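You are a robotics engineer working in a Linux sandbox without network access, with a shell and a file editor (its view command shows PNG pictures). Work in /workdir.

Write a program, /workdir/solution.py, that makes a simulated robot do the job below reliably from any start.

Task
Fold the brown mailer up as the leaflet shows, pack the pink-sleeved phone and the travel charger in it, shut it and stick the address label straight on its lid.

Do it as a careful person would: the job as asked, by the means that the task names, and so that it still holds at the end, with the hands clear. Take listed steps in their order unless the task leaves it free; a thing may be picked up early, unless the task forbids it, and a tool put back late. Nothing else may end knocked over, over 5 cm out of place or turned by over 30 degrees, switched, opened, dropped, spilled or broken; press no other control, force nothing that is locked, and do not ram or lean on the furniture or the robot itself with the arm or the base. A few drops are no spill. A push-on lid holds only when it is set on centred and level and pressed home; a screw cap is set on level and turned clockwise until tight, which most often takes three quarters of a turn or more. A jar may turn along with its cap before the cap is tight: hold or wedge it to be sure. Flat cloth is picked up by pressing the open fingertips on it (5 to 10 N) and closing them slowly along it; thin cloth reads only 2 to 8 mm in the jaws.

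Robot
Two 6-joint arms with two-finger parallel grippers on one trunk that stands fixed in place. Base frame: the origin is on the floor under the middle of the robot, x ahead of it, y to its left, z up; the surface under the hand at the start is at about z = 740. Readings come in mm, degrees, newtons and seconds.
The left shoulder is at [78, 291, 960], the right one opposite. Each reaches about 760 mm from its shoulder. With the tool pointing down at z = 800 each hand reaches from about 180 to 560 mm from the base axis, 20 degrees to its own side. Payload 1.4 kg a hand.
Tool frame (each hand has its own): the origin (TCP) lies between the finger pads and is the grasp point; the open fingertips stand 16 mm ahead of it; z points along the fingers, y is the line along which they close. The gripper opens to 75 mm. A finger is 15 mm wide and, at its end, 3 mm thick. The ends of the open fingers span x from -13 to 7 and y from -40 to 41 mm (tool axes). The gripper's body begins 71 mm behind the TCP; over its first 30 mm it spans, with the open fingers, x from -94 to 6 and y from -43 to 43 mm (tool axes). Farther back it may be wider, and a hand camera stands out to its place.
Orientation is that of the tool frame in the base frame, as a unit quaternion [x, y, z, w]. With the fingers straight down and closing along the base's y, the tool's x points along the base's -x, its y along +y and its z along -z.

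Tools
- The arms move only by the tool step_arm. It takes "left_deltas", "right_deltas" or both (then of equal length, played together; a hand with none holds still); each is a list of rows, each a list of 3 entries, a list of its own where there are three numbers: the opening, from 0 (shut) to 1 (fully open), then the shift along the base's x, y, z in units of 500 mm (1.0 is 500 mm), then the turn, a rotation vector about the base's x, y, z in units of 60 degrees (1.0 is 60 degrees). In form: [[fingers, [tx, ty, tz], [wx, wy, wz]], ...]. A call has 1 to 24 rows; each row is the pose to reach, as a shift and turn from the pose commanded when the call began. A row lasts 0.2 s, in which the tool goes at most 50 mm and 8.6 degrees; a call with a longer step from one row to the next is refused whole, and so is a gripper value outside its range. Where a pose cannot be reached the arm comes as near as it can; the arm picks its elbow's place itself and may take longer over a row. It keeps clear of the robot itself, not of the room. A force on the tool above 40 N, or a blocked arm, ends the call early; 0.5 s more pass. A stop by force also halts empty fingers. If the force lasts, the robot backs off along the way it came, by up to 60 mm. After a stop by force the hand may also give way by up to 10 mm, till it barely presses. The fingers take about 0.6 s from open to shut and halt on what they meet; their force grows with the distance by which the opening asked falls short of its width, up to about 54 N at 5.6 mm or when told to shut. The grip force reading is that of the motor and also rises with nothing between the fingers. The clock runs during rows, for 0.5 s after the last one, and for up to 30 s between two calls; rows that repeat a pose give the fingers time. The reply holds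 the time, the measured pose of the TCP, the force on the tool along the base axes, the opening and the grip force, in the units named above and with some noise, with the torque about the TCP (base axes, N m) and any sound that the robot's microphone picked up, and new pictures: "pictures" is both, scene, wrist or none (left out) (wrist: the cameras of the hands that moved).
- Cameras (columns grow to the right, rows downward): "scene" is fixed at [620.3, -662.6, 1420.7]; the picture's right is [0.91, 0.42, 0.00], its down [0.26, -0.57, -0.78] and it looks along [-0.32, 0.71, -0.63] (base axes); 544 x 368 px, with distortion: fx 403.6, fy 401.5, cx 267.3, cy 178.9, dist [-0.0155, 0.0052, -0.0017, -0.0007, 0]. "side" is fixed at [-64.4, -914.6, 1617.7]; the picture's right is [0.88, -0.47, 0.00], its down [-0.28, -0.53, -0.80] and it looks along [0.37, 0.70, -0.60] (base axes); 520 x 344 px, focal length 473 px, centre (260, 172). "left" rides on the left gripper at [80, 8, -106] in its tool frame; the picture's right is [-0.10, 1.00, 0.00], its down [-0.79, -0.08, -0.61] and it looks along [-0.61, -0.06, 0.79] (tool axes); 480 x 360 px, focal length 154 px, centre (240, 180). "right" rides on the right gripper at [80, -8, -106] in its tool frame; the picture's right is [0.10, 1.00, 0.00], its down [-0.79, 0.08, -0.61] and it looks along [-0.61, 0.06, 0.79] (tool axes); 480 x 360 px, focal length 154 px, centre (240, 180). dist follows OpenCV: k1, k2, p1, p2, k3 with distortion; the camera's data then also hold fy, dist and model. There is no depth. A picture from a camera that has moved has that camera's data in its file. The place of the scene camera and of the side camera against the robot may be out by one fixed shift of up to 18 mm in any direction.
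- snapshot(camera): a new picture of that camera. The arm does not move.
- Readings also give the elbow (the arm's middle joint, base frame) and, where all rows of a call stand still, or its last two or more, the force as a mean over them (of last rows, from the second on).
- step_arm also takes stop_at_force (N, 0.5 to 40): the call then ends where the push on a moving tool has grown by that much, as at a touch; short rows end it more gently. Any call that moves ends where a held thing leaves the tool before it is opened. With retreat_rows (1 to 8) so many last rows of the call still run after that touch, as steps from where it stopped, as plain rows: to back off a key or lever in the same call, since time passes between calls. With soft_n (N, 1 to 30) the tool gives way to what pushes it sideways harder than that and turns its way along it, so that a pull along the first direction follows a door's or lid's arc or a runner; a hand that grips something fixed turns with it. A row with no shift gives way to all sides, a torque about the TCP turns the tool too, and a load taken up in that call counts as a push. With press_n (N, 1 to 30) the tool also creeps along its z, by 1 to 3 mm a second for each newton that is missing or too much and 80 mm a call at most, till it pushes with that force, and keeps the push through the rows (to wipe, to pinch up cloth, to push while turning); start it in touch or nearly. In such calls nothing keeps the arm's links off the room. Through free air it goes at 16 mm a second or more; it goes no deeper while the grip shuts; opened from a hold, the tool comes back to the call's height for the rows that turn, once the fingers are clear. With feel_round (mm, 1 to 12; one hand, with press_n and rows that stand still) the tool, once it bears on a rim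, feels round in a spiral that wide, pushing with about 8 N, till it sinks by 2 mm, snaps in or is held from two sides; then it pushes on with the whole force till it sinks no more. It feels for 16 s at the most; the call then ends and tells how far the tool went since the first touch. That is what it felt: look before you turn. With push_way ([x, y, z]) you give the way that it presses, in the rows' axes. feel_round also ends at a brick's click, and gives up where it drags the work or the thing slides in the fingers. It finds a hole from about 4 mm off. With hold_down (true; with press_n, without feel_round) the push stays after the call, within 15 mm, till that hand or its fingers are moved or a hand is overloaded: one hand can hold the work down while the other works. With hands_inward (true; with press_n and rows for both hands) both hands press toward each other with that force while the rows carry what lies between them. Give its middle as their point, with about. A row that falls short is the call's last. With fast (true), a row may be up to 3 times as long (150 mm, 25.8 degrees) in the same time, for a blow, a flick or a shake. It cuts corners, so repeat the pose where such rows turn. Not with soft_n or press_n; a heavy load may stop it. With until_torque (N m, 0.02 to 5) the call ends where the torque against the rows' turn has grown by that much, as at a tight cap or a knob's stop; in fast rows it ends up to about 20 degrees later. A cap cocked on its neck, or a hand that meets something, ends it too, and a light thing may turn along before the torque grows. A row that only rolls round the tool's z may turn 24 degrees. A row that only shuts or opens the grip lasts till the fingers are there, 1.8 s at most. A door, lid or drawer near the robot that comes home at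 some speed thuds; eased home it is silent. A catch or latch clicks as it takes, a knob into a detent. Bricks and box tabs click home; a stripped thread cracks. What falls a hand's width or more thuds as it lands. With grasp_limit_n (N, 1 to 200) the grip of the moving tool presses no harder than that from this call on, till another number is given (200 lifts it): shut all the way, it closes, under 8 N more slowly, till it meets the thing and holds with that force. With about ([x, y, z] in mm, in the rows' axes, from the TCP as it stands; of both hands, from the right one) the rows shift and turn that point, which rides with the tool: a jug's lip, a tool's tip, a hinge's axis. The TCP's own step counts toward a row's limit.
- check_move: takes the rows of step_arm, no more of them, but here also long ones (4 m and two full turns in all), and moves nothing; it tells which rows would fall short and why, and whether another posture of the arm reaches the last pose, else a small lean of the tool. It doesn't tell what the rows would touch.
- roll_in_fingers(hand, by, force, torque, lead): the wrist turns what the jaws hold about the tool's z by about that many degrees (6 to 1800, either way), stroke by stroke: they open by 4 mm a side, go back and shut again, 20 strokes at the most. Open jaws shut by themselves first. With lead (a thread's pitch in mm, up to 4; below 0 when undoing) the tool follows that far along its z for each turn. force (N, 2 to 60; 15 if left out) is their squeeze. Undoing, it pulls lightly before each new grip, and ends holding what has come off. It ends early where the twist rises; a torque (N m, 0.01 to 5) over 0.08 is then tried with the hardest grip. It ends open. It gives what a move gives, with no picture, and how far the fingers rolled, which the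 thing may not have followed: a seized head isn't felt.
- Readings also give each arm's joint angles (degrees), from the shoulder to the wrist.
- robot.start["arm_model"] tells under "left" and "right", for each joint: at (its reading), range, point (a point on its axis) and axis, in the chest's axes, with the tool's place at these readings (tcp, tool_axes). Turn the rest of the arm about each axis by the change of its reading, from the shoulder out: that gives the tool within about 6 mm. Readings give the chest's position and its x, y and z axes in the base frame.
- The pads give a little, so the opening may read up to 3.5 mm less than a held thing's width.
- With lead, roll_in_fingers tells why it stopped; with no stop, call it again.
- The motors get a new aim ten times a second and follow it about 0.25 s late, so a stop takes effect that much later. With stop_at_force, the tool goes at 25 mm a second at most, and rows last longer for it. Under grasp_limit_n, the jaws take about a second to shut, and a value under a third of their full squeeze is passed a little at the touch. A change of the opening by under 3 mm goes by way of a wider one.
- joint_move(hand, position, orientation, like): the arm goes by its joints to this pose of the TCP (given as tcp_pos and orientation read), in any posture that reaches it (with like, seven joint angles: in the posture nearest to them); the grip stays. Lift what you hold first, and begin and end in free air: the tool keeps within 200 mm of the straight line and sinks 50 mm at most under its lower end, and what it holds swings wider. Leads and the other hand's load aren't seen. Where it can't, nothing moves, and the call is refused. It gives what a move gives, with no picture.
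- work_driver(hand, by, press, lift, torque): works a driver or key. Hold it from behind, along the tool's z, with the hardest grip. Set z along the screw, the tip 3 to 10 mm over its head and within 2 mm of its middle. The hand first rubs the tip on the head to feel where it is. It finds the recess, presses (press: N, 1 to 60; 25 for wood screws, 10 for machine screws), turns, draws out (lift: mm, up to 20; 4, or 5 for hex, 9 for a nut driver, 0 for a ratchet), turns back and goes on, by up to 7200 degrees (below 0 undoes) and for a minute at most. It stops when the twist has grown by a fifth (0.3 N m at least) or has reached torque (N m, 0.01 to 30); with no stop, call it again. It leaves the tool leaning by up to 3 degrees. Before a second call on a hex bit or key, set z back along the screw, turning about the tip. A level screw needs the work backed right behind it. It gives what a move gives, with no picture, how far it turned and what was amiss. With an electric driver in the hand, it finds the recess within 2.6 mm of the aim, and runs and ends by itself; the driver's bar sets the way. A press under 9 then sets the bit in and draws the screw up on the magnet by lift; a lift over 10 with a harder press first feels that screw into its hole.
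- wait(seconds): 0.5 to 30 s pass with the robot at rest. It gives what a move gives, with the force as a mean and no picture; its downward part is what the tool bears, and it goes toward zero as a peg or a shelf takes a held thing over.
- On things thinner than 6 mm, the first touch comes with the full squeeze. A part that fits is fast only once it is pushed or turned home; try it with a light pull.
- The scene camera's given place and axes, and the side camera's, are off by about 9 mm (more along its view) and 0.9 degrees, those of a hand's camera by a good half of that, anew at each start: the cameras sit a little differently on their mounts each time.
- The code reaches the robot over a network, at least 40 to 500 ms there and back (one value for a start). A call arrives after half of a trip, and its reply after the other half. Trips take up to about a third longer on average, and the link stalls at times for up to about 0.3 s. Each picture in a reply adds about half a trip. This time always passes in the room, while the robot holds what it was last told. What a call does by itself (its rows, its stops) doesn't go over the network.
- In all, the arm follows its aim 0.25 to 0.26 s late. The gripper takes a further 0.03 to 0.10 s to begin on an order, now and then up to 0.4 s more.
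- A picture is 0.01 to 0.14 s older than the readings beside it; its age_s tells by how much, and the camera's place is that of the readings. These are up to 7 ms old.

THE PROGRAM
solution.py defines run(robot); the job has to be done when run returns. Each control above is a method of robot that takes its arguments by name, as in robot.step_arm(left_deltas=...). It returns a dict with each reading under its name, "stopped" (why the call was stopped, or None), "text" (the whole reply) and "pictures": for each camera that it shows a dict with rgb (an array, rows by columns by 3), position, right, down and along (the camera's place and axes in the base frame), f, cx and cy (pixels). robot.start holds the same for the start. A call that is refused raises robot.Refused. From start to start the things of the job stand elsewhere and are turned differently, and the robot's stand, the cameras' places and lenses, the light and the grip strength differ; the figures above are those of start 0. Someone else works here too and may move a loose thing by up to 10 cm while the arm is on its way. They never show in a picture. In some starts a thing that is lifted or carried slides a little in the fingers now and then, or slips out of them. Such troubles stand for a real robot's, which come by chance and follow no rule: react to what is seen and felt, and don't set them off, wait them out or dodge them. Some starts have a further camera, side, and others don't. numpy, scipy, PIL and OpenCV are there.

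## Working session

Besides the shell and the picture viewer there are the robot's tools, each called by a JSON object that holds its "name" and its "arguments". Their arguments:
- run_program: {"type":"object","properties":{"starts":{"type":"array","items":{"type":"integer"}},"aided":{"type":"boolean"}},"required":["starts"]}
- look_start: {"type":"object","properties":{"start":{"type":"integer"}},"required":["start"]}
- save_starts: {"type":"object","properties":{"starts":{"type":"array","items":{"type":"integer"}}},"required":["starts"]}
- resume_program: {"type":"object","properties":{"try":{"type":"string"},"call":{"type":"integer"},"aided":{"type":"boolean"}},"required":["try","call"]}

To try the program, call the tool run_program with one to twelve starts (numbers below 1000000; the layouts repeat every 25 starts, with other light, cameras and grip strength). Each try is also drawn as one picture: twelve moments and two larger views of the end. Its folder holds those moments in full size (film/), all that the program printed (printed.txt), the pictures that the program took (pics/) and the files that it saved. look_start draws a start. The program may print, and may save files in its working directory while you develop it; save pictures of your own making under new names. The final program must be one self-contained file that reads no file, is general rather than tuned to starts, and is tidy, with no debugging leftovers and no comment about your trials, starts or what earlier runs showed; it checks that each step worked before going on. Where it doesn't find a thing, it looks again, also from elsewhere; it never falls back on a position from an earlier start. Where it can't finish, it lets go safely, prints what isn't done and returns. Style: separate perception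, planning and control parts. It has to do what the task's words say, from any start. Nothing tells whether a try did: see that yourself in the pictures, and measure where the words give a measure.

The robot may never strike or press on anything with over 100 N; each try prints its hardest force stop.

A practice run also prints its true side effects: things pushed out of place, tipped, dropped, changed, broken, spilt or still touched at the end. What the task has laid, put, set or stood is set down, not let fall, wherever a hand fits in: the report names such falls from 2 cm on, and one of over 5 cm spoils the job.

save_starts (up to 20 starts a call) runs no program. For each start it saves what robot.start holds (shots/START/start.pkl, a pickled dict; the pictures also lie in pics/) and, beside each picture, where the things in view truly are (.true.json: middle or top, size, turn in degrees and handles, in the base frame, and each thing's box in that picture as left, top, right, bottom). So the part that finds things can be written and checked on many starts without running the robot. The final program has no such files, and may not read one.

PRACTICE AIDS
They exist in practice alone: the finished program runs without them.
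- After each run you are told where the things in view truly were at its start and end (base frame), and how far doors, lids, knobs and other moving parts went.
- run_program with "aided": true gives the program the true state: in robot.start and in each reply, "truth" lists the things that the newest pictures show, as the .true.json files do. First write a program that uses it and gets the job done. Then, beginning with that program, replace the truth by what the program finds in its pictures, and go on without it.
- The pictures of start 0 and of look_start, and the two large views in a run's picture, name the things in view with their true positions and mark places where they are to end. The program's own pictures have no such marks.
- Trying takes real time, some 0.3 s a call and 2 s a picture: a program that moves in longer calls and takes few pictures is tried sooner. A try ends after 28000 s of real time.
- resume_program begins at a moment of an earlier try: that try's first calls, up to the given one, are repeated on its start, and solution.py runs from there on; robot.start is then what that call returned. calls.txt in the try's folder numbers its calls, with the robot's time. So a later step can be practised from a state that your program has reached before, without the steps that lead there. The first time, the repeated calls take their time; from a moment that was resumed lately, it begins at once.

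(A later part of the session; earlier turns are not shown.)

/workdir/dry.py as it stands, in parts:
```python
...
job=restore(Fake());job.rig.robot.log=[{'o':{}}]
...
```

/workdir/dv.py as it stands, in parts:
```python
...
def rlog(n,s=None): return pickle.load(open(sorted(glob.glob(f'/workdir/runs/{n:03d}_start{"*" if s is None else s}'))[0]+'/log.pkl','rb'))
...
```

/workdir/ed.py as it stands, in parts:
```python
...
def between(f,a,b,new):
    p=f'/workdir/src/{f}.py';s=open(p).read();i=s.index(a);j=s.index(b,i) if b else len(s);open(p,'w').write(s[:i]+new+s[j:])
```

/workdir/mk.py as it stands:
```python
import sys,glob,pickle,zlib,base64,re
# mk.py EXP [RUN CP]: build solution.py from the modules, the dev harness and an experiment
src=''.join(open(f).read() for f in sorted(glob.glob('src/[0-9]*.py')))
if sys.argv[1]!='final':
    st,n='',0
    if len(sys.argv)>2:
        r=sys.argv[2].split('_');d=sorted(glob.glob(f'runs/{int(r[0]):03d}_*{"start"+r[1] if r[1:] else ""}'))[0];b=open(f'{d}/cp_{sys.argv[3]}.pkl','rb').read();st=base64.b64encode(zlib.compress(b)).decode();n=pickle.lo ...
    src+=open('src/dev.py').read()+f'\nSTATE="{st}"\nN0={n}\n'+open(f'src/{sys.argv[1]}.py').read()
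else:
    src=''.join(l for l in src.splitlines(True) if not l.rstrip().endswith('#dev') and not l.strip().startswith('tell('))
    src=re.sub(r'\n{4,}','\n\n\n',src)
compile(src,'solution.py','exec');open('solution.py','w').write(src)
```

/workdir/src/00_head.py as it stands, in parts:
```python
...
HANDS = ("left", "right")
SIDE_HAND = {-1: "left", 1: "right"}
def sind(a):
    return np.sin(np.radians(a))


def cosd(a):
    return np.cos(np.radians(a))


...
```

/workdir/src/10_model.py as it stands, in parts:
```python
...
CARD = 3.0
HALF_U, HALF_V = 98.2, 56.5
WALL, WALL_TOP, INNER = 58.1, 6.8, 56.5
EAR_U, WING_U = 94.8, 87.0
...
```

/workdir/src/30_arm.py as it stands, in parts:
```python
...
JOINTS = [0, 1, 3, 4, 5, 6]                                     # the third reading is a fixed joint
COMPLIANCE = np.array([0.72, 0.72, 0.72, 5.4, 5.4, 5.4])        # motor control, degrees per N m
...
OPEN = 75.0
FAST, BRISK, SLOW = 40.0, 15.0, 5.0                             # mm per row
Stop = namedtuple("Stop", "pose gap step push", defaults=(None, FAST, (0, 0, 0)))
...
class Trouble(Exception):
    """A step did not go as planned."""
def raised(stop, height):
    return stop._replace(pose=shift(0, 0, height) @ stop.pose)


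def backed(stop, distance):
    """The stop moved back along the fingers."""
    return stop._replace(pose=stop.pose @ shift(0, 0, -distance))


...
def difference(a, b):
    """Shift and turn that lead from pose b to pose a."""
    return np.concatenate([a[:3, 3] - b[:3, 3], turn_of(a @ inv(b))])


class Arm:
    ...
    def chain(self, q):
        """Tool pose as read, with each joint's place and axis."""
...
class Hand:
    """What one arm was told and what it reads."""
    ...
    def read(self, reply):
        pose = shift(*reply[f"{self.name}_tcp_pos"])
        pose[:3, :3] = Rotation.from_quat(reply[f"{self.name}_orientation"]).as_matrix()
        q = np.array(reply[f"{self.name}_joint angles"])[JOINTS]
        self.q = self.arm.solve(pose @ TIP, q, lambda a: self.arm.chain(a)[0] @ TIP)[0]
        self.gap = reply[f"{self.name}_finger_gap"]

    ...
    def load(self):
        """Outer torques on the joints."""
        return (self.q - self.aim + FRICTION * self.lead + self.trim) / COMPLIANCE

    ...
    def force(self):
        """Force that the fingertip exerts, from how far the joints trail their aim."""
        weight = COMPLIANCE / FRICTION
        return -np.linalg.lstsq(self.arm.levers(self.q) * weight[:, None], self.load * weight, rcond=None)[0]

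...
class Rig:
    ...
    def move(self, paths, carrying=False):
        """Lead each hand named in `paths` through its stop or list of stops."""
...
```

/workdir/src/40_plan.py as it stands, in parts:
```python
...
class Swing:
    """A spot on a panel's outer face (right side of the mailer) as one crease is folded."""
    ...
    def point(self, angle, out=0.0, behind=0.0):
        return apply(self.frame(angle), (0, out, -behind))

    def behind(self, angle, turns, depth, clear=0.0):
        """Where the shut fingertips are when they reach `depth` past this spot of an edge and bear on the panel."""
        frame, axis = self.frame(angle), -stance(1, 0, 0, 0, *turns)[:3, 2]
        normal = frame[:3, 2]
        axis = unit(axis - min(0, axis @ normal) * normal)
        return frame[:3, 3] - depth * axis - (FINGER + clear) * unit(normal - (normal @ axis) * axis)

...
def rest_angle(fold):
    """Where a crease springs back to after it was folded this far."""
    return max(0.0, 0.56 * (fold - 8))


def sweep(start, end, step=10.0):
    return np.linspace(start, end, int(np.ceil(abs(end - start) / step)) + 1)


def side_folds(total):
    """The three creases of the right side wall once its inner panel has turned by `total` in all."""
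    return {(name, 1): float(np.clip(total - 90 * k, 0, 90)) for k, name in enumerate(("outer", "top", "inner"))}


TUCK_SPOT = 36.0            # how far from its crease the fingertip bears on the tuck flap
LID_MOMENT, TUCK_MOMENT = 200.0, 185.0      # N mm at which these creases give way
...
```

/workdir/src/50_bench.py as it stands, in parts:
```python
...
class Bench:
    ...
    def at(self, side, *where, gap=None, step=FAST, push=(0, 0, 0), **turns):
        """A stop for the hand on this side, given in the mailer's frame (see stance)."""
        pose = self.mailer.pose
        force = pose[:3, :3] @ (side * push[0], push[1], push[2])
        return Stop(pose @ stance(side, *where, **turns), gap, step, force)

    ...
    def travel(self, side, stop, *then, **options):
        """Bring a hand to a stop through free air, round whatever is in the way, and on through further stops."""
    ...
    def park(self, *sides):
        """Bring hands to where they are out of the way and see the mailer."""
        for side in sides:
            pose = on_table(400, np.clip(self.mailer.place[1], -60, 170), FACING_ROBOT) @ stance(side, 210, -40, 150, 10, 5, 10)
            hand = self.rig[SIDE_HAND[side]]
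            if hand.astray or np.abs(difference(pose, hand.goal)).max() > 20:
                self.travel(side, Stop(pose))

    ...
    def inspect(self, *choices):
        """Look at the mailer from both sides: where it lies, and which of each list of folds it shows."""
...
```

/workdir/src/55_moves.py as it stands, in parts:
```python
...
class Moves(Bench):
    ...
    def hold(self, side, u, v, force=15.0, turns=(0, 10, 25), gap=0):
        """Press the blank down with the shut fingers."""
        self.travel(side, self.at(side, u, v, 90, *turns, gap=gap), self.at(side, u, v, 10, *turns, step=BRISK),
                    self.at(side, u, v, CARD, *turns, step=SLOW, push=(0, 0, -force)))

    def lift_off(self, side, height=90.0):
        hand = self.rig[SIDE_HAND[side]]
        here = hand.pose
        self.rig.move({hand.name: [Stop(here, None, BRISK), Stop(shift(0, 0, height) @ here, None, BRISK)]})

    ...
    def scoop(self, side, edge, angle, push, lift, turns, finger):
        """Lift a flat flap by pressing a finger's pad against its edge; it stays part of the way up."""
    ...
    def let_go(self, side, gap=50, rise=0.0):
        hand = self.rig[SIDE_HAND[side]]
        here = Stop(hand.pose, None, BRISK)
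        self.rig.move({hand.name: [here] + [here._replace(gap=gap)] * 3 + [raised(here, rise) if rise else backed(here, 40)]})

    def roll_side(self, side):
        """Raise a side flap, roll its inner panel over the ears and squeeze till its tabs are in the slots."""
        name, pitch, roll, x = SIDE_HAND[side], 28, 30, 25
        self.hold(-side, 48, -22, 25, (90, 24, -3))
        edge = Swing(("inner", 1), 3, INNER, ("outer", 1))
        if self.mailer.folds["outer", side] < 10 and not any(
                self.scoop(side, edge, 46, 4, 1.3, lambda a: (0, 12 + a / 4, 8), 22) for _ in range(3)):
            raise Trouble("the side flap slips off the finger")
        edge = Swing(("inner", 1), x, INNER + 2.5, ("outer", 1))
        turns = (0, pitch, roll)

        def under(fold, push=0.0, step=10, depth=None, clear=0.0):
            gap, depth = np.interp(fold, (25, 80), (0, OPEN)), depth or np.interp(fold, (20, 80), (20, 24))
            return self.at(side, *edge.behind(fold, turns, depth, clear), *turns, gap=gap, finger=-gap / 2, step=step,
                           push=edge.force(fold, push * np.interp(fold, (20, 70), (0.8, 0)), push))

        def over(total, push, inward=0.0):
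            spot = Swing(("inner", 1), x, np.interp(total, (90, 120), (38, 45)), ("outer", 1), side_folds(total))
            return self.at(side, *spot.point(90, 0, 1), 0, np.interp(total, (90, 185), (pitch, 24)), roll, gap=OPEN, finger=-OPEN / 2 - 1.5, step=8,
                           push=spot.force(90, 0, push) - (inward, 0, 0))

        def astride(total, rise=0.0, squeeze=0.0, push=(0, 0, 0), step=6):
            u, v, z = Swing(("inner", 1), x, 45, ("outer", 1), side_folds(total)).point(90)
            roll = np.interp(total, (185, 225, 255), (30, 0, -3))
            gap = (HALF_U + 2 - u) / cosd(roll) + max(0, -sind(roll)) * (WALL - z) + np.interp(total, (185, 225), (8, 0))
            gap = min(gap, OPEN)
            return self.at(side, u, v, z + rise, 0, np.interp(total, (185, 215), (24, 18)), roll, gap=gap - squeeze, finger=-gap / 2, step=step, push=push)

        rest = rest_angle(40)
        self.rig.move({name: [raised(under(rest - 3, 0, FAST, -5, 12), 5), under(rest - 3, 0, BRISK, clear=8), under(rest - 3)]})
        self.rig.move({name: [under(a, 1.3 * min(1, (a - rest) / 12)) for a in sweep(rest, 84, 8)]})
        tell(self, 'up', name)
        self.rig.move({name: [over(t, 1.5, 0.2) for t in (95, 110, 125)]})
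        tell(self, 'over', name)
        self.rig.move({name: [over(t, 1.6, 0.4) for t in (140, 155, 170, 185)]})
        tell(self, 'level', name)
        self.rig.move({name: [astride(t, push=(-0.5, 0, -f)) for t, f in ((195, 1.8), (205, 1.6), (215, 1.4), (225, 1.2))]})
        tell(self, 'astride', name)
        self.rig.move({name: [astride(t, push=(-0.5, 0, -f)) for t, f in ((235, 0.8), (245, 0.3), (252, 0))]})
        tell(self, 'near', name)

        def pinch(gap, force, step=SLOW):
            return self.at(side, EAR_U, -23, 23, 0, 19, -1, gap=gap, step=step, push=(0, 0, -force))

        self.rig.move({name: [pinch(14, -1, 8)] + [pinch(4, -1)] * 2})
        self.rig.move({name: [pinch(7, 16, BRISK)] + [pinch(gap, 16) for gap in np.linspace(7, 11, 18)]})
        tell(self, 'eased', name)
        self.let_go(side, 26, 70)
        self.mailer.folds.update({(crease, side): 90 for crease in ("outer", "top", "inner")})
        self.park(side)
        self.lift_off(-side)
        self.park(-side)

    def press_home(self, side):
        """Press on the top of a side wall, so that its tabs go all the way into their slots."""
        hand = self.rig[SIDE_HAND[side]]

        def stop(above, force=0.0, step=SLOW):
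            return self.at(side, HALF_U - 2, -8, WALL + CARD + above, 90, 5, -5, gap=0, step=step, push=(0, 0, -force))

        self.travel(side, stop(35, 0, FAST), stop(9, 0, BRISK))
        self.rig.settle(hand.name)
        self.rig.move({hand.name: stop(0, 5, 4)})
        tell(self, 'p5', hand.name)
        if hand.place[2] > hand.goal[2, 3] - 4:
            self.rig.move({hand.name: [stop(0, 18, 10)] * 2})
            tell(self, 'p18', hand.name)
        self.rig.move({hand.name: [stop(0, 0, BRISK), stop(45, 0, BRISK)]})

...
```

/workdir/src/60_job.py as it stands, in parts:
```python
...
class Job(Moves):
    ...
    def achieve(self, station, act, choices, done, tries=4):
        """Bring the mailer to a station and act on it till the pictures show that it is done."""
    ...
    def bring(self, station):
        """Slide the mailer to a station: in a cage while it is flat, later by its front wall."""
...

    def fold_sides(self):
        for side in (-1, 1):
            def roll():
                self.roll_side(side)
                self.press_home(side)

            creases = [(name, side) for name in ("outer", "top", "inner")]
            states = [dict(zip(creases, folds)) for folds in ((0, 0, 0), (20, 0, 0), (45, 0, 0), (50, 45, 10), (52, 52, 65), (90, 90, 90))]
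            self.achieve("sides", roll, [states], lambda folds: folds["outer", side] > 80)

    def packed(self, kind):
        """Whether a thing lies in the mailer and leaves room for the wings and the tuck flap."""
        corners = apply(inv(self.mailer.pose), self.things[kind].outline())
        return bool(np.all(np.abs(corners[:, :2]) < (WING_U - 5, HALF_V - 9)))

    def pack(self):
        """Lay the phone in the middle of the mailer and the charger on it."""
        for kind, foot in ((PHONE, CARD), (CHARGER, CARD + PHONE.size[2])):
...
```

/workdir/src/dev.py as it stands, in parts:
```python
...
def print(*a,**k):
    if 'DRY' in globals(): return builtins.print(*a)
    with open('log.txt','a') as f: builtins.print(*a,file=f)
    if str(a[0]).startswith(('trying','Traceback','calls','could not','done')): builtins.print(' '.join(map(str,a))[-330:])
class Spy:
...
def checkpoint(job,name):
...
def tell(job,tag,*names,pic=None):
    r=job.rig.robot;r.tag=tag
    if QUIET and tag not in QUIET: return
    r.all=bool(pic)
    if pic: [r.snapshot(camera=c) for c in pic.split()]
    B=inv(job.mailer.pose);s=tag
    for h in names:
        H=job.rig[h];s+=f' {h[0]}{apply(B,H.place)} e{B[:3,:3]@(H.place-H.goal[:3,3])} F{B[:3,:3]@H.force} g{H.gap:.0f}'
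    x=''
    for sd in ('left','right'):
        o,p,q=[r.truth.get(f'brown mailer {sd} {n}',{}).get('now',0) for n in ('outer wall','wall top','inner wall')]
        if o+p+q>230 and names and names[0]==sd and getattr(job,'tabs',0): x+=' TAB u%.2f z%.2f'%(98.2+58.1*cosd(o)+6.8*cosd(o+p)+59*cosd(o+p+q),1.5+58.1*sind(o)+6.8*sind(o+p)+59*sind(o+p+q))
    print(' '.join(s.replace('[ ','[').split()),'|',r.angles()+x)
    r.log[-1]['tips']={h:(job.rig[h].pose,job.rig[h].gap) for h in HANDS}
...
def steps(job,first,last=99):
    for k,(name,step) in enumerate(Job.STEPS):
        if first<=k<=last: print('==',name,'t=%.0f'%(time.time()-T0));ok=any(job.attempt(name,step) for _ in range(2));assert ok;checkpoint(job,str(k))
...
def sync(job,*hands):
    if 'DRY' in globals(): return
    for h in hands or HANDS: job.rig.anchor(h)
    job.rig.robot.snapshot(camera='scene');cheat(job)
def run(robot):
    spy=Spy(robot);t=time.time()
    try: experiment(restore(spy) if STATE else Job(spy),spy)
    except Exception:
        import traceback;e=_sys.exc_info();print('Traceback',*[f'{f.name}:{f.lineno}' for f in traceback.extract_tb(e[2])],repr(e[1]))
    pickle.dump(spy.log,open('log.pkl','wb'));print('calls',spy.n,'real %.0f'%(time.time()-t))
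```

```bash
cd /workdir && ls runs/073_start11 && sed -n '183,187p;286,290p' runs/073_start11/calls.txt | cut -c1-700; python3 - <<'E'
import pickle
L=pickle.load(open('runs/073_start11/log.pkl','rb'))
for e in L:
    if e['n'] in (184,185,287,288,289): print(e['n'],[l for l in e['o']['text'].split('\n') if not l.startswith('truth')][:20])
E
```

```text
calls.txt
cp_0.pkl
cp_1.pkl
cp_2.pkl
cp_3.pkl
film
film.png
log.pkl
log.txt
pics
printed.txt
solution.py
183 395.2 s step_arm
184 396.3 s step_arm
185 398.0 s step_arm
186 399.5 s step_arm
187 401.0 s step_arm
286 654.6 s step_arm
287 656.5 s step_arm
288 657.9 s step_arm
289 660.5 s step_arm
290 662.0 s step_arm
184 ['t: 396.3', 'left_tcp_pos: [423.5, 325.7, 753.9]', 'left_orientation: [0.106, 0.969, -0.217, 0.05]', 'left_force: [0.2, 0.1, 31.2]', 'left_wrist_torque: [-0.08, 0.12, -0.03]', 'left_finger_gap: 0.0', 'left_grip_force: 42.7', 'left_joint angles: [-12.7, 47.1, 0.0, 94.9, 40.9, 64.4, -25.8]', 'left_elbow: [268.7, 345.5, 1140.0]', 'right_tcp_pos: [386.9, 82.6, 770.1]', 'right_orientation: [0.089, 0.879, 0.467, -0.03]', 'right_force: [5.7, -2.0, 12.1]', 'right_wrist_torque: [0.18, 0.06, -0.06]', 'right_finger_gap: 0.3', 'right_grip_force: 44.6', 'right_joint angles: [33.3, 54.4, 0.0, 101.6, -16.4, 47.6, 61.0]', 'right_elbow: [254.6, -172.2, 1115.5]', "right joints allow a turn about the tool's z of: [60.0, -180.0]", 'chest position: [-0.5, -0.4, 960.2]', 'chest axes: [[1.0, 0.0, 0.0005], [0.0, 1.0, 0.0004], [-0.0005, -0.0004, 1.0]]']
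185 ['t: 398.0', 'left_tcp_pos: [422.0, 321.8, 760.0]', 'left_orientation: [0.097, 0.967, -0.231, 0.046]', 'left_force: [0.7, 0.0, 0.5]', 'left_wrist_torque: [-0.07, -0.01, 0.01]', 'left_finger_gap: 0.0', 'left_grip_force: 42.5', 'left_joint angles: [-12.8, 46.8, 0.0, 94.5, 42.5, 63.0, -25.2]', 'left_elbow: [264.7, 346.3, 1141.8]', 'right_tcp_pos: [394.2, 85.6, 778.2]', 'right_orientation: [0.083, 0.869, 0.487, -0.018]', 'right_force: [2.0, 1.0, 1.9]', 'right_wrist_torque: [0.09, 0.0, 0.01]', 'right_finger_gap: 0.3', 'right_grip_force: 45.3', 'right_joint angles: [32.9, 54.4, 0.0, 101.7, -19.8, 46.6, 61.9]', 'right_elbow: [254.3, -172.1, 1111.5]', "right joints allow a turn about the tool's z of: [50.0, -180.0]", 'chest position: [-0.1, -0.1, 960.2]', 'chest axes: [[1.0, 0.0, 0.0], [0.0, 1.0, 0.0], [0.0, 0.0, 1.0]]']
287 ['t: 656.5', 'left_tcp_pos: [372.5, 250.5, 775.6]', 'left_orientation: [0.001, 0.987, 0.018, 0.158]', 'left_force: [0.4, -0.6, 1.5]', 'left_wrist_torque: [-0.06, -0.04, -0.03]', 'left_finger_gap: 28.6', 'left_grip_force: 0.1', 'left_joint angles: [10.4, 21.6, 0.0, 130.2, 10.7, 95.2, 9.5]', 'left_elbow: [175.6, 279.5, 1206.7]', 'right_tcp_pos: [364.8, 113.7, 752.7]', 'right_orientation: [0.72, -0.668, -0.115, -0.149]', 'right_force: [-0.6, -0.6, 27.7]', 'right_wrist_torque: [0.0, 0.04, 0.02]', 'right_finger_gap: 0.1', 'right_grip_force: 45.5', 'right_joint angles: [53.1, 57.0, 0.0, 72.7, 31.6, 78.8, -39.3]', 'right_elbow: [203.8, -104.9, 1100.7]', "left joints allow a turn about the tool's z of: [50.0, -110.0]", 'chest position: [-0.4, -0.2, 960.2]', 'chest axes: [[1.0, 0.0, 0.0004], [0.0, 1.0, 0.0002], [-0.0004, -0.0002, 1.0]]']
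288 ['t: 657.9', 'left_tcp_pos: [372.5, 257.0, 775.4]', 'left_orientation: [-0.001, 0.987, 0.005, 0.159]', 'left_force: [-1.7, -0.7, 1.0]', 'left_wrist_torque: [0.0, -0.04, 0.0]', 'left_finger_gap: 17.5', 'left_grip_force: 0.2', 'left_joint angles: [8.4, 21.1, 0.0, 131.1, 9.7, 93.3, 8.0]', 'left_elbow: [176.3, 280.6, 1204.3]', 'right_tcp_pos: [371.2, 119.7, 763.4]', 'right_orientation: [0.718, -0.666, -0.117, -0.166]', 'right_force: [1.0, -1.1, 6.0]', 'right_wrist_torque: [0.0, -0.03, 0.06]', 'right_finger_gap: 0.1', 'right_grip_force: 46.3', 'right_joint angles: [52.9, 56.2, 0.0, 72.1, 31.1, 78.7, -39.3]', 'right_elbow: [204.7, -111.7, 1105.3]', "left joints allow a turn about the tool's z of: [40.0, -110.0]", 'chest position: [-0.2, -0.2, 960.2]', 'chest axes: [[1.0, 0.0, 0.0001], [0.0, 1.0, 0.0001], [-0.0001, -0.0001, 1.0]]']
289 ['t: 660.5', 'left_tcp_pos: [371.0, 259.0, 776.4]', 'left_orientation: [-0.001, 0.987, 0.007, 0.161]', 'left_force: [0.8, 0.1, -1.0]', 'left_wrist_torque: [-0.09, -0.16, -0.11]', 'left_finger_gap: 8.7', 'left_grip_force: 43.0', 'left_joint angles: [8.2, 20.6, 0.0, 131.6, 9.6, 93.4, 7.8]', 'left_elbow: [172.2, 287.0, 1205.7]', 'right_tcp_pos: [370.8, 119.9, 763.4]', 'right_orientation: [0.718, -0.667, -0.117, -0.162]', 'right_force: [-0.4, 0.6, 7.2]', 'right_wrist_torque: [-0.06, 0.0, 0.01]', 'right_finger_gap: 0.1', 'right_grip_force: 46.1', 'right_joint angles: [52.9, 56.5, 0.0, 71.3, 31.9, 78.7, -39.3]', 'right_elbow: [203.9, -107.8, 1106.6]', "left joints allow a turn about the tool's z of: [40.0, -110.0]", "right joints allow a turn about the tool's z of: [160.0, -80.0]", 'chest position: [-0.2, -0.1, 960.2]']
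```

```bash
cd /workdir && cat > t44.py <<'E'
exec(open('dv.py').read())
import sys
def dev(r,s,lo=0,hi=999,thr=25):
    L=rlog(r,s);H={h:Hand(h,L[0]['o']) for h in HANDS}
    for e in L:
        o=e['o']
        if e['f']!='step_arm' or not lo<=e['n']<=hi: continue
        for h in HANDS:
            H[h].read(o);F=-np.array(o[h+'_force']);a=H[h].arm
            pose,pts,ax=a.chain(H[h].q)
            tq=np.cross(ax,pose[:3,3]-pts)/1000@F-ax@np.array(o[h+'_wrist_torque'])
            d=difference(a.chain(H[h].q+COMPLIANCE*tq)[0],pose)
            if np.linalg.norm(d[:3])>thr: print(r,s,e['n'],e['tag'],h,'F%.0f'%np.linalg.norm(F),'dev %.0f mm %.0f deg'%(np.linalg.norm(d[:3]),np.linalg.norm(d[3:])),COMPLIANCE*tq,o['stopped'])
dev(73,11,150,300,22)
for s in (2,5,20): dev(73,s,0,330,36)
E
python3 t44.py | cut -c1-150 | head -70
```

```text
73 11 150 edge left F29 dev 66 mm 10 deg [ 0.2  6.6  3.1 -3.9  8.5 -0.2] None
73 11 150 edge right F8 dev 55 mm 11 deg [ 2.  -0.4 -1.1 -8.  -5.3  2.1] None
73 11 151 lifted left F29 dev 59 mm 9 deg [ 0.4  6.4  2.8 -5.6  7.8 -0.5] None
73 11 151 lifted right F3 dev 23 mm 5 deg [ 0.   0.2  0.6  4.2 -0.3 -0.5] None
73 11 152 lifted left F28 dev 60 mm 9 deg [ 0.   6.1  2.7 -4.8  8.5 -0.2] None
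73 11 153 in left F29 dev 65 mm 10 deg [ 0.   6.6  3.  -4.5  9.  -0.2] None
73 11 153 in right F4 dev 23 mm 5 deg [ 0.4  0.5  0.9  4.3 -0.6 -0.6] None
73 11 154 pinch left F28 dev 63 mm 10 deg [ 0.3  6.4  3.1 -3.8  8.  -0.2] None
73 11 155 crank left F29 dev 67 mm 11 deg [ 0.2  6.6  3.2 -3.9  8.8 -0.2] None
73 11 156 crank left F28 dev 61 mm 10 deg [ 0.   6.2  2.8 -4.7  8.7 -0.3] None
73 11 157 crank left F29 dev 65 mm 10 deg [ 0.1  6.5  3.  -4.3  9.  -0.2] None
73 11 158 crank left F29 dev 63 mm 10 deg [ 0.1  6.4  3.  -4.4  8.7 -0.4] None
73 11 159 round 33/32 ff 2.2 lag -4 left F29 dev 61 mm 9 deg [ 0.1  6.4  2.8 -5.4  8.7 -0.6] None
73 11 160 round 52/51 ff 2.1 lag -2 left F29 dev 63 mm 10 deg [ 0.1  6.5  2.9 -5.   8.9 -0.5] None
73 11 161 round 71/70 ff 2.1 lag -3 left F29 dev 64 mm 10 deg [ 0.   6.4  2.9 -4.8  9.2 -0.3] None
73 11 162 round 81/80 ff 2.0 lag -1 left F27 dev 60 mm 9 deg [ 0.   6.1  2.7 -4.8  8.7 -0.4] None
73 11 165 round 81/80 ff 2.0 lag -1 left F31 dev 78 mm 11 deg [ -0.4   7.5   3.1 -10.2  10.7  -3.7] None
73 11 166 round 81/80 ff 2.0 lag -1 left F30 dev 72 mm 10 deg [ 0.   7.3  3.1 -9.3  9.1 -3.3] None
73 11 167 round 51/52 ff 1.8 lag 2 left F31 dev 73 mm 9 deg [ 0.3  7.6  3.2 -9.3  8.5 -3.1] None
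73 11 168 round 70/69 ff 1.8 lag -2 left F33 dev 80 mm 11 deg [-0.1  8.   3.6 -8.7 10.1 -3.4] None
73 11 169 round 88/88 ff 1.8 lag -0 left F31 dev 75 mm 10 deg [-0.1  7.5  3.3 -8.5  9.7 -3.5] None
73 11 170 round 108/106 ff 1.8 lag -4 left F31 dev 74 mm 10 deg [ 0.1  7.5  3.2 -9.   9.2 -3.2] None
73 11 171 round 122/120 ff 1.7 lag -3 left F31 dev 74 mm 10 deg [ 0.1  7.5  3.3 -8.4  9.3 -3.3] None
73 11 172 round 132/130 ff 1.6 lag -5 left F31 dev 76 mm 10 deg [-0.1  7.6  3.3 -8.5  9.6 -3.2] None
73 11 173 round 132/130 ff 1.6 lag -5 left F30 dev 71 mm 9 deg [ 0.3  7.3  3.1 -9.   8.5 -2.9] None
73 11 174 round 132/130 ff 1.6 lag -5 left F31 dev 79 mm 11 deg [-0.1  7.8  3.6 -7.7 10.2 -3.3] None
73 11 175 round 132/130 ff 1.6 lag -5 left F32 dev 75 mm 10 deg [ 0.1  7.7  3.2 -9.8  9.  -3.3] None
73 11 176 round 74/78 ff 4.5 lag 4 left F31 dev 75 mm 10 deg [ 0.1  7.6  3.4 -8.7  9.  -3.3] None
73 11 177 round 95/92 ff 5.0 lag -3 left F30 dev 72 mm 9 deg [ 0.2  7.4  3.2 -9.   8.5 -3.2] None
73 11 177 round 95/92 ff 5.0 lag -3 right F5 dev 36 mm 7 deg [ 1.4  1.4  1.3  3.8 -1.3 -0.7] None
73 11 178 round 117/113 ff 4.6 lag -3 left F31 dev 74 mm 10 deg [-0.   7.4  3.2 -9.1  9.4 -3.3] None
73 11 178 round 117/113 ff 4.6 lag -3 right F4 dev 28 mm 5 deg [ 0.5  1.1  1.1  3.3 -0.2 -0.8] None
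73 11 179 round 134/129 ff 4.1 lag -4 left F31 dev 74 mm 10 deg [ 0.1  7.5  3.2 -9.5  9.3 -3.3] None
73 11 179 round 134/129 ff 4.1 lag -4 right F5 dev 39 mm 7 deg [ 0.9  1.8  1.4  4.   0.8 -1.2] None
73 11 180 round 138/146 ff 3.6 lag 6 left F30 dev 73 mm 10 deg [-0.   7.2  3.2 -8.4  9.3 -3.4] None
73 11 180 round 138/146 ff 3.6 lag 6 right F6 dev 38 mm 6 deg [ 1.   1.9  1.2  3.7  1.3 -1. ] None
73 11 181 round 139/150 ff 4.3 lag 9 left F31 dev 75 mm 10 deg [ 0.   7.5  3.3 -8.9  9.6 -3.2] None
73 11 181 round 139/150 ff 4.3 lag 9 right F7 dev 51 mm 8 deg [ 1.3  2.4  1.7  5.1  1.1 -1.5] None
73 11 182 round 140/151 ff 5.5 lag 9 left F31 dev 72 mm 9 deg [ 0.4  7.5  3.1 -9.8  8.5 -3. ] None
73 11 182 round 140/151 ff 5.5 lag 9 right F9 dev 58 mm 10 deg [ 1.4  2.9  1.9  5.6  2.1 -1.6] None
73 11 183 round 142/152 ff 7.0 lag 8 left F30 dev 74 mm 10 deg [-0.2  7.3  3.1 -9.2 10.  -3.4] None
73 11 183 round 142/152 ff 7.0 lag 8 right F11 dev 74 mm 12 deg [ 1.5  3.8  2.4  7.   3.5 -2. ] None
73 11 184 round 143/154 ff 8.8 lag 9 left F31 dev 75 mm 10 deg [ 0.   7.6  3.3 -9.1  9.4 -3.2] None
73 11 184 round 143/154 ff 8.8 lag 9 right F14 dev 94 mm 16 deg [ 2.1  4.6  3.1  9.3  3.2 -2.8] None
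73 11 185 round 145/155 ff 11.2 lag 9 right F3 dev 24 mm 4 deg [ 0.3  1.   0.9  2.9  0.1 -0.6] stopped in row 2 (right hand): the arm was blocked; the
73 11 188 round 145/155 ff 11.2 lag 9 right F4 dev 27 mm 4 deg [ 0.7  1.4  0.8  2.4  0.9 -0.5] None
73 11 208 pinch right F12 dev 64 mm 11 deg [-0.   3.6  2.5  5.   2.5  0.2] None
73 11 209 clamped right F10 dev 52 mm 9 deg [-0.1  2.9  2.   4.   2.1  0.1] None
73 11 210 behind right F12 dev 60 mm 11 deg [-0.1  3.5  2.3  4.4  2.3  0.2] None
73 11 211 ear right F9 dev 46 mm 9 deg [-0.   2.7  1.6  3.2  3.3  0.8] None
73 11 212 ear right F9 dev 42 mm 7 deg [0.1 2.7 1.5 2.4 2.4 0.5] None
73 11 219 ear left F8 dev 24 mm 5 deg [0.3 1.5 1.1 1.7 2.8 0.1] None
73 11 220 clamped left F7 dev 26 mm 6 deg [0.1 1.3 1.2 2.3 2.8 0.2] None
73 11 221 behind left F8 dev 28 mm 6 deg [ 0.2  1.5  1.2  2.3  3.2 -0.1] None
73 11 222 ear left F9 dev 24 mm 5 deg [ 0.2  1.6  1.1  1.4  2.5 -0.2] None
73 11 223 ear left F8 dev 28 mm 6 deg [-0.   1.5  1.3  2.1  3.  -0.2] None
73 11 230 ear left F9 dev 37 mm 8 deg [0.6 2.2 2.  3.  3.8 0.5] None
73 11 231 clamped left F9 dev 38 mm 8 deg [0.1 2.4 1.8 1.4 5.7 0.1] None
73 11 232 behind left F8 dev 35 mm 8 deg [-0.1  2.   1.6  2.1  5.1  0.4] None
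73 11 232 behind right F4 dev 25 mm 5 deg [-0.  -0.2 -0.9 -3.7 -0.8  0.7] None
73 11 233 ear left F10 dev 37 mm 8 deg [0.4 2.5 1.9 1.6 4.6 0.2] None
73 11 234 ear left F9 dev 38 mm 8 deg [0.4 2.3 2.  2.4 4.6 0.4] None
73 11 251 ear right F5 dev 31 mm 8 deg [ 1.1  0.2  0.6  5.5 -2.2  1.1] None
73 11 253 ear right F11 dev 68 mm 13 deg [0.1 4.1 2.7 5.5 3.7 0.5] None
73 11 254 clamped right F10 dev 63 mm 12 deg [0.2 3.6 2.4 5.  4.4 0.4] None
73 11 255 behind right F11 dev 68 mm 13 deg [-0.1  3.9  2.6  5.2  5.2  0.2] None
73 11 256 ear right F12 dev 72 mm 14 deg [0.6 4.4 2.8 5.6 4.1 0.5] None
73 11 257 ear right F10 dev 57 mm 10 deg [0.4 3.5 2.2 3.9 3.7 0.2] None
73 11 270 pinch right F9 dev 55 mm 9 deg [0.  3.2 2.  3.6 0.2 0.5] None
73 11 271 pinch right F28 dev 141 mm 21 deg [0.3 9.8 5.3 6.  0.2 0.3] NoneTraceback (most recent call last):
  File "/workdir/t44.py", line 15, in <module>
    for s in (2,5,20): dev(73,s,0,330,36)
                       ~~~^^^^^^^^^^^^^^^
  File "/workdir/t44.py", line 13, in dev
    if np.linalg.norm(d[:3])>thr: print(r,s,e['n'],e['tag'],h,'F%.0f'%np.linalg.norm(F),'dev %.0f mm %.0f deg'%(np.linalg.norm(d[:3]),np.linalg.norm(d[3:])),COMPLIANCE*tq,o['stopped'])
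                                  ~~~~~^^^^^^^^^^^^^^^^^^^^^^^^^^^^^^^^^^^^^^^^^^^^^^^^^^^^^^^^^^^^^^^^^^^^^^^^^^^^^^^^^^^^^^^^^^^^^^^^^^^^^^^^^^^^^^^^^^^^^^^^^^^^^^^^^^^^^^^^^^^^^^^^^
BrokenPipeError: [Errno 32] Broken pipe
```

```bash
cd /workdir && for s in 2 20; do sed -n '/== fold the side/,/== pack/p' runs/073_start$s/log.txt | grep -v "^up\|^over\|^edge\|^lifted" | cut -c1-190; done
```

```text
== fold the side walls t=602
level l[-79.9 -17.2 39.3] e[0.3 -0.2 -1. ] F[-0.2 -0.3 -1.3] g73 | liw=12 lwt=86
astride l[-79.3 -19.2 30.6] e[0.1 5.8 1.7] F[0.5 -0.8 -1. ] g40 | bw=86 liw=35 lwt=98
near l[-87.8 -18.6 24.3] e[1.3 6.6 6.5] F[0.7 -0.2 -2.6] g26 | liw=57
  #229 step_arm heard: click, click
eased l[-95.9 -34.6 3.3] e[-1.1 -11.6 -19.7] F[-1.5 -1.7 -4.7] g10 | liw=98 lwt=82 lbe=90
p5 l[-97.1 -11.5 61.1] e[-0.9 -3.5 0. ] F[0. 0.6 -5.7] g0 | lid=1
p18 l[-96.8 -10.2 61.7] e[-0.6 -2.2 0.6] F[-0.1 0.3 -18.5] g0 | liw=95 lwt=84
FIT#240 [403.6 8. -89.7] in524 sh0.90 fo0.74 d[ 1.6 -5. -0.7] lfe=80(90) lwt=90(84) liw=90(95)
level r[81. -15.9 40.1] e[0.8 1.2 -0.3] F[-1.1 0.5 -2.7] g75 | rwt=84
astride r[78. -18.7 31.1] e[-1.4 6.3 2.2] F[-0.8 -0.5 -1.8] g45 | rwt=98 riw=31
near r[88.4 -18.6 24.8] e[-0.7 6.5 7. ] F[-1.1 0. -3. ] g29 | riw=56
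eased r[95.6 -29.8 3.4] e[ 0.8 -6.8 -19.6] F[1.6 -1.7 -5.6] g10 | rwt=77 riw=104 rbe=90
  #269 step_arm heard: click, click
p5 r[95.5 -9.6 61.6] e[-0.7 -1.6 0.5] F[0.1 0.2 -5.6] g0 | rwt=80 riw=99
p18 r[94.8 -8.1 61.9] e[-1.4 -0.1 0.8] F[ 0.2 0.1 -18.6] g0 | rwt=84 riw=96
FIT#274 [404.9 9.3 -89.7] in525 sh0.90 fo0.75 d[ 2.9 -3.7 -0.7] lfe=81(90) lwt=90(84) liw=90(95) rwt=90(84) riw=90(95)
CP 4 274
== pack the phone and the charger t=838
== fold the side walls t=638
level l[-80.3 -16.5 40.5] e[-0.2 0.6 0.2] F[0.7 0.2 -2. ] g73 | lwt=83
astride l[-77.8 -18.3 31.2] e[1.6 6.7 2.3] F[0.4 -0.8 -1.3] g41 | fw=85 lwt=96 liw=37
near l[-87.5 -18.8 23.1] e[1.6 6.4 5.3] F[0.8 -0.3 -2. ] g25 | lwt=98 liw=60
eased l[-95.4 -29.9 3.9] e[-0.6 -6.9 -19.1] F[-2. -1.8 -4.2] g11 | lwt=77 liw=104
  #266 step_arm heard: click, click
p5 l[-99.3 -11.2 61.3] e[-3.1 -3.2 0.2] F[0.3 0.4 -5.5] g0 | fw=84 lwt=80 liw=99 lid=1
p18 l[-98.7 -10.5 62. ] e[-2.5 -2.5 0.9] F[ 0.1 0.1 -18.4] g0 | lwt=83 liw=97
FIT#271 [391.1 -8. -89.7] in440 sh0.88 fo0.59 d[9.1 2. 0.3] fw=78(84) lwt=90(83) liw=90(97) rlw=0(-6)
level r[80.3 -16.8 40.1] e[0.2 0.2 -0.3] F[-0.1 -0.2 -1.3] g73 | rwt=85
astride r[78.2 -18.5 31.8] e[-1.2 6.5 2.9] F[-0.5 -0.7 -1.7] g42 | rwt=92 riw=39
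near r[87.8 -18.9 24.7] e[-1.3 6.3 6.9] F[-0.8 -0.5 -2.7] g25 | rwt=94 riw=64
eased r[96.1 -31.2 3.5] e[ 1.3 -8.2 -19.5] F[1.5 -1.4 -4.2] g10 | rwt=73 riw=107
  #299 step_arm heard: click, click
p5 r[97.6 -10.3 61.4] e[1.4 -2.3 0.3] F[-0. 0.3 -5.1] g0 | 382,-11,741 -90 t0 rwt=81 riw=98
p18 r[96.6 -9.9 62.2] e[0.4 -1.9 1.1] F[ 0.1 0.2 -18.7] g0 | rwt=84 riw=96
FIT#304 [391.7 -7.8 -89.3] in437 sh0.90 fo0.61 d[9.7 3.2 0.7] fw=80(85) lwt=90(83) liw=90(97) rlw=0(-6) rwt=90(84) riw=90(95)
CP 4 304
== pack the phone and the charger t=862
```

```bash
cd /workdir && cp -r src src_bak4 && cat ed.py && python3 - <<'E'
from ed import *
between('55_moves','    def roll_side(self, side):','    def press_home(self, side):','''    def roll_side(self, side):
        """Raise a side flap and roll its inner panel over the ears, till the wall stands between the fingers."""
        name, pitch, roll, x = SIDE_HAND[side], 28, 30, 25
        folds = [self.mailer.folds[crease, side] for crease in SIDE_CREASES]
        edge, turns = Swing(("inner", 1), x, INNER + 2.5, ("outer", 1)), (0, pitch, roll)

        def under(fold, push=0.0, step=10, depth=None, clear=0.0):
            gap, depth = np.interp(fold, (25, 80), (0, OPEN)), depth or np.interp(fold, (20, 80), (20, 24))
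            return self.at(side, *edge.behind(fold, turns, depth, clear), *turns, gap=gap, finger=-gap / 2, step=step,
                           push=edge.force(fold, push * np.interp(fold, (20, 70), (0.8, 0)), push))

        def over(total, push, inward=0.0):
            spot = inner_spot(x, np.interp(total, (90, 120), (38, 45)), side_folds(total))
            return self.at(side, *spot.point(90, 0, 1), 0, np.interp(total, (90, 185), (pitch, 24)), roll, gap=OPEN,
                           finger=-OPEN / 2 - 1.5, step=8, push=spot.force(90, 0, push) - (inward, 0, 0))

        def astride(folds, inward=0.0, down=0.0, spare=0.0, step=6):
            total, tip = sum(folds), inner_spot(x, 45, folds).point(folds[0])
            lean = np.interp(total, (185, 225, 255), (roll, 0, -3))
            gap = min(OPEN, span_to_wall(tip, folds[0], lean) + spare + np.interp(total, (185, 225), (8, 0)))
            return self.at(side, *tip, 0, np.interp(total, (185, 215), (24, 18)), lean, gap=gap, finger=-gap / 2, step=step,
                           push=(-inward, 0, -down))

        self.hold(-side, 48, -22, 25 if folds[0] < 35 else 15, (90, 24, -3))
        if folds[2] > 20:
            self.travel(side, backed(astride(folds, spare=14, step=FAST), 45), astride(folds, 0, 0.5, 14, BRISK))
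            self.rig.move({name: [astride((outer, *folds[1:]), 1.4, 0.6) for outer in sweep(folds[0], 90)]})
            tell(self, 'again', name)
        else:
            rim = Swing(("inner", 1), 3, INNER, ("outer", 1))
            if folds[0] < 10 and not any(self.scoop(side, rim, 46, 4, 1.3, lambda a: (0, 12 + a / 4, 8), 22) for _ in range(3)):
                raise Trouble("the side flap slips off the finger")
            rest = rest_angle(40)
            self.travel(side, raised(under(rest - 3, 0, FAST, -5, 12), 5), under(rest - 3, 0, BRISK, clear=8), under(rest - 3))
            self.rig.move({name: [under(a, 1.3 * min(1, (a - rest) / 12)) for a in sweep(rest, 84, 8)]})
            tell(self, 'up', name)
            self.rig.move({name: [over(t, 1.5, 0.2) for t in (95, 110, 125)]})
            tell(self, 'over', name)
            self.rig.move({name: [over(t, 1.6, 0.4) for t in (140, 155, 170, 185)]})
            tell(self, 'level', name)
        holder = self.rig[SIDE_HAND[-side]]
        self.rig.move({holder.name: Stop(holder.goal, None, BRISK, (0, 0, -5))})
        totals = [total for total in (195, 205, 215, 225, 235, 245, 252) if total > 90 + sum(folds[1:])]
        self.rig.move({name: [astride(side_folds(t), 0.5, np.interp(t, (195, 225, 252), (1.8, 1.2, 0))) for t in totals]})
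        tell(self, 'near', name)

    def lock_side(self, side):
        """Squeeze the rolled side wall, then draw the fingers down it as they ease, which sets its tabs in their slots."""
        name = SIDE_HAND[side]

        def pinch(gap, z, step=SLOW):
            return self.at(side, EAR_U, -18, z, 0, 19, -1, gap=gap, step=step)

        self.rig.heard = ""
        for _ in range(2):
            self.rig.move({name: [pinch(14, 24, 8)] + [pinch(4, 24)] * 2})
            tell(self, 'squeezed', name)
            self.rig.move({name: [pinch(7, 11, BRISK)] + [pinch(*pair) for pair in np.linspace((7, 11), (12, 4), 20)]})
            tell(self, 'eased', name)
            self.rig.move({name: [pinch(22, 4)] * 2})
            tell(self, 'open', name)
            if "click" in self.rig.heard:
                break
            self.rig.move({name: pinch(22, 24, 10)})
        self.let_go(side, 26, 70)
        self.mailer.folds.update({(crease, side): 90 for crease in SIDE_CREASES})
        self.park(side)
        self.lift_off(-side)

''')
between('40_plan','def side_folds(total):','TUCK_SPOT','''SIDE_CREASES = ("outer", "top", "inner")


def side_folds(total):
    """The three creases of a side wall once its inner panel has turned by `total` in all."""
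    return np.clip(total - np.array([0, 90, 180]), 0, 90)


def inner_spot(x, y, folds):
    """A spot on the right inner wall, with the side's three creases folded this far."""
    return Swing(("inner", 1), x, y, ("outer", 1), {(name, 1): fold for name, fold in zip(SIDE_CREASES, folds)})


def span_to_wall(tip, outer, roll):
    """The opening at which the outer finger meets the right outer wall while the inner one has its tip here."""
    face = np.outer(np.linspace(0, WALL, 30), (cosd(outer), sind(outer))) + (HALF_U + 2, CARD / 2) - tip[::2]
    across, along = (face @ [[cosd(roll), sind(roll)], [-sind(roll), cosd(roll)]]).T
    return across[along >= min(0, along[-1])].max()


''')
between('60_job','    def fold_sides(self):','    def packed(','''    def fold_sides(self):
        for side in (-1, 1):
            creases = [(name, side) for name in SIDE_CREASES]
            states = [dict(zip(creases, folds)) for folds in ((0, 0, 0), (20, 0, 0), (45, 0, 0), (50, 45, 10), (52, 48, 38),
                                                              (52, 46, 64), (15, 48, 64), (90, 90, 90))]

            def roll():
                self.roll_side(side)
                self.lock_side(side)
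                if self.rig.heard.count("click") < 2:
                    self.inspect(states)
                    if self.mailer.folds["outer", side] > 80:
                        self.press_home(side)

            self.achieve("sides", roll, [states], lambda folds: folds["outer", side] > 80)

''')
s=open('mk.py').read()
s=s.replace('''    st,n='',0
    if len(sys.argv)>2:
        r=sys.argv[2].split('_');d=sorted(glob.glob(f'runs/{int(r[0]):03d}_*{"start"+r[1] if r[1:] else ""}'))[0];b=open(f'{d}/cp_{sys.argv[3]}.pkl','rb').read();st=base64.b64encode(zlib.compress(b)).decode();n=pickle.loads(b)['n'];print('resume',d[5:],n)
    src+=open('src/dev.py').read()+f'\\nSTATE="{st}"\\nN0={n}\\n\'''','''    st=[]
    for a,c in zip(sys.argv[2::2],sys.argv[3::2]):
        r=a.split('_');d=sorted(glob.glob(f'runs/{int(r[0]):03d}_*{"start"+r[1] if r[1:] else ""}'))[0];b=open(f'{d}/cp_{c}.pkl','rb').read();p=pickle.loads(b);print('resume',d[5:],p['n'])
        st.append((base64.b64encode(zlib.compress(b)).decode(),p['n'],[float(x) for h in ('left','right') for x in p['job'][2]['rig'][2]['hands'][h][2]['q']]))
    src+=open('src/dev.py').read()+f'\\nSTATES={st}\\nSTATE,N0=STATES[0][:2] if STATES else ("",0)\\n\'''')
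open('mk.py','w').write(s)
s=open('src/dev.py').read()
s=s.replace('''def run(robot):
    spy=Spy(robot)''','''def run(robot):
    global STATE,N0
    if STATES: q=np.r_[np.array(robot.start['left_joint angles'])[JOINTS],np.array(robot.start['right_joint angles'])[JOINTS]];STATE,N0,_=min(STATES,key=lambda s:np.abs(q-s[2]).sum())
    spy=Spy(robot)''')
s=s.replace("and getattr(job,'tabs',0)","and tag in ('squeezed','eased','open','p5','p18')")
open('src/dev.py','w').write(s)
E
cat dry.py; cat > src/x32.py <<'E'
def experiment(job,r):
    sync(job) if 0 else None
    job.bring('sides');job.roll_side(-1);checkpoint(job,'near')
    job.lock_side(-1)
    print('heard',job.rig.heard.count('click'))
    job.inspect([dict(zip([(n,-1) for n in SIDE_CREASES],f)) for f in ((0,0,0),(52,46,64),(90,90,90))]);checkpoint(job,'l')
    if job.mailer.folds['outer',-1]>80: job.press_home(-1);job.inspect()
    steps(job,4,4)
E
python3 mk.py x32 73_5 3 73_11 3
```

```text
def sub(f,a,b,n=1):
    p=f'/workdir/src/{f}.py' if not f.endswith('.py') else f
    s=open(p).read();assert s.count(a)>=1,('missing',a[:60]);assert n==0 or s.count(a)==n,('count',s.count(a),a[:60]);open(p,'w').write(s.replace(a,b))
def between(f,a,b,new):
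    p=f'/workdir/src/{f}.py';s=open(p).read();i=s.index(a);j=s.index(b,i) if b else len(s);open(p,'w').write(s[:i]+new+s[j:])
# dry.py: kinematic dry run of solution.py's experiment (no robot); prints joint margins (-v all) and clearances (-cN: below N mm)
import sys,numpy as np
sys.modules['sol']=type(sys)('sol')
G=sys.modules['sol'].__dict__;exec(compile(open('/workdir/solution.py').read(),'solution.py','exec'),G)
globals().update({k:v for k,v in G.items() if not k.startswith('__')})
LV=np.array([(0,-7,4,3),(20,-28,4,5.5),(45,-50,4,11),(55,-70,5,22),(62,-100,6,24),(75,-100,6,24)],float)
def _finger():
    P=[]
    for z in np.r_[np.arange(0,55,3.),55,58,62,68,75]:
        x0,x1,t=[np.interp(z,LV[:,0],LV[:,k]) for k in (1,2,3)]
        P+=[(x,y,-z) for x in np.linspace(x0,x1,int((x1-x0)/6)+2) for y in (0,t)]
    return np.array(P)
FP=_finger();_g=lambda *r:np.stack(np.meshgrid(*r),-1).reshape(-1,3)
BODY=_g(np.linspace(-100,3,16),np.linspace(-43,43,12),[-84,-100,-116.]);CAM=np.vstack([_g(*[[-12,0,12.]]*3)+(83,0,-135),_g(np.arange(-20,80,8.),[0],[-135])])
def tube(a,b,r):
    w=unit(b-a);e=unit(np.cross(w,(.3,.5,.8)));f=np.cross(w,e);t=np.arange(0,360,20)
    return np.vstack([a+s*(b-a)+k*r*(np.outer(cosd(t),e)+np.outer(sind(t),f)) for s in np.linspace(0,1,int(np.linalg.norm(b-a)/12)+2) for k in ((1,.5) if s in(0,1) else (1,))])
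def cloud(arm,q,gap):
    T=arm.tip(q);p,P,A=arm.chain(q);P=apply(T@inv(p@TIP),P)
    F=np.vstack([(FP+(0,gap/2,0))*(1,s,1) for s in(-1,1)]);hub=apply(T,(-48.5,0,-184))
    return dict(tip=apply(T,F[F[:,2]>-8]),fin=apply(T,F[(F[:,2]<=-8)&(F[:,2]>-50)]),car=apply(T,F[F[:,2]<=-50]),body=apply(T,BODY),cam=apply(T,CAM),
      j6=tube(apply(T,(-48.5,0,-100)),apply(T,(-48.5,0,-200)),31),j5=tube(hub,hub+95*unit(P[4]-hub),29),arm=np.vstack([tube(P[4],P[3],33),tube(P[3],P[2],33)]))
HULL={n:cv2.convexHull(p.outline[:,:2].astype(np.float32))[:,0].astype(float) for n,p in PANELS.items()}
def dist(P,name,frame,far=40):
    L=apply(inv(frame),P);L=L[np.abs(L[:,2])<far]
    if not len(L): return far
    h=HULL[name];e=np.roll(h,-1,0)-h;w=L[:,None,:2]-h
    d=np.linalg.norm(w-np.clip((w*e).sum(-1)/(e*e).sum(-1),0,1)[...,None]*e,axis=-1).min(1)
    d[(e[:,0]*w[...,1]-e[:,1]*w[...,0]>=0).all(1)]=0
    return np.hypot(d,np.maximum(np.abs(L[:,2])-1.5,0)).min()
nm=lambda n:n if isinstance(n,str) else n[0]+'LR'[n[1]>0]
def clearance(C,mailer,show,ignore=()):
    out={}
    for n,f in mailer.frames().items():
        if nm(n) in ignore or n in ignore or n[0] in ignore: continue
        for k,P in C.items():
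            if k=='tip' or (k=='fin' and abs(f[2,2])>.99 and f[2,3]<745): continue
            d=dist(P,n,f)
            if d<show: out[k+'/'+nm(n)]=d
    for k,P in C.items():
        if k not in('tip','fin') and P[:,2].min()-TABLE_Z<show: out[k+'/table']=P[:,2].min()-TABLE_Z
    return out
class Fake:
    truth={};n=0;log=[{}];tag='';all=False
    def angles(s): return ''
    def snapshot(s,**k): pass
    def wait(s,**k): pass
    def box(s): return job.mailer.place.copy()
SHOW=([float(a[2:]) for a in sys.argv if a.startswith('-c')]+[0])[0]
def fr_width(): return sys._getframe(2).f_locals['thing'].kind.size[1]
def dmove(self,paths,**o):
    import traceback;from scipy.spatial import cKDTree
    fr=traceback.extract_stack()[-2];where=f'{fr.name}:{fr.lineno}'
    for name,s in paths.items():
        H=self[name];rows,end=H.rows([s] if isinstance(s,Stop) else s)
        A=np.array([a for a,_ in rows]);m=np.minimum(A-H.arm.limits[0],H.arm.limits[1]-A).min(0)
        step=np.abs(np.diff(np.vstack([H.aim,A]),axis=0)).max()
        if m.min()<4 or step>20 or '-v' in sys.argv: print('   ',where,name,len(rows),'q',A[-1],'margin',m.min().round(1),m.argmin(),'step',step.round())
        if SHOW:
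            O=self[HANDS[1-HANDS.index(name)]];T=cKDTree(np.vstack(list(cloud(O.arm,O.arm.solve(O.goal,O.plan)[0],O.opening).values())));res={}
            keep=H.push,H.aim;H.push=np.zeros(3);H.aim=H.arm.solve(H.goal,H.plan)[0];free=H.rows([x._replace(push=(0,0,0)) for x in ([s] if isinstance(s,Stop) else s)])[0];H.push,H.aim=keep
            for i,(q,gap) in enumerate(free):
                C=cloud(H.arm,q,gap);c=clearance(C,job.mailer,SHOW,getattr(job,'ignore',()))
                for k,P in C.items():
                    d=T.query(P)[0].min()
                    if d<SHOW+5: c[k+'/OTHER']=d
                if C['cam'][:,0].mean()<205 and C['cam'][:,2].mean()<880: c['camx']=C['cam'][:,0].mean()
                for k,d in c.items():
                    if d<res.get(k,(1e9,))[0]: res[k]=(d,i)
            if res: print('  ',where,name[0],len(free),' '.join(f'{k}:{d:.0f}@{i}' for k,(d,i) in sorted(res.items(),key=lambda x:x[1])[:7]))
        H.goal,H.push,H.plan,H.lead=end;H.q=H.plan.copy();H.aim,H.opening=rows[-1];H.gap=H.opening
        if fr.name=='pick' and H.gap==0: H.gap=fr_width()
Rig.move=dmove;Rig.settle=lambda *a,**k:None
Bench.inspect=lambda s,*a:s.park(-1,1);Job.look_again=lambda *a:True;Bench.search=lambda s,k,*a:s.things[k];Rig.anchor=lambda s,n:setattr(s[n],'astray',False);G['shows']=lambda *a:False;Job.find_label_on_lid=lambda s:(20,0,0);Rig.look=lambda *a:None
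G['checkpoint']=lambda *a:None;G['DRY']=True
if '-t' not in sys.argv: G['tell']=lambda job,tag,*a,**k:None
job=restore(Fake());job.rig.robot.log=[{'o':{}}]
if __name__=='__main__':
    try: experiment(job,job.rig.robot);print('dry ok')
    except Trouble as e:
        import traceback;print([f'{f.name}:{f.lineno}' for f in traceback.extract_tb(e.__traceback__)],e,[H.plan for H in job.rig.hands.values()])
resume 073_start5 262
resume 073_start11 261
```

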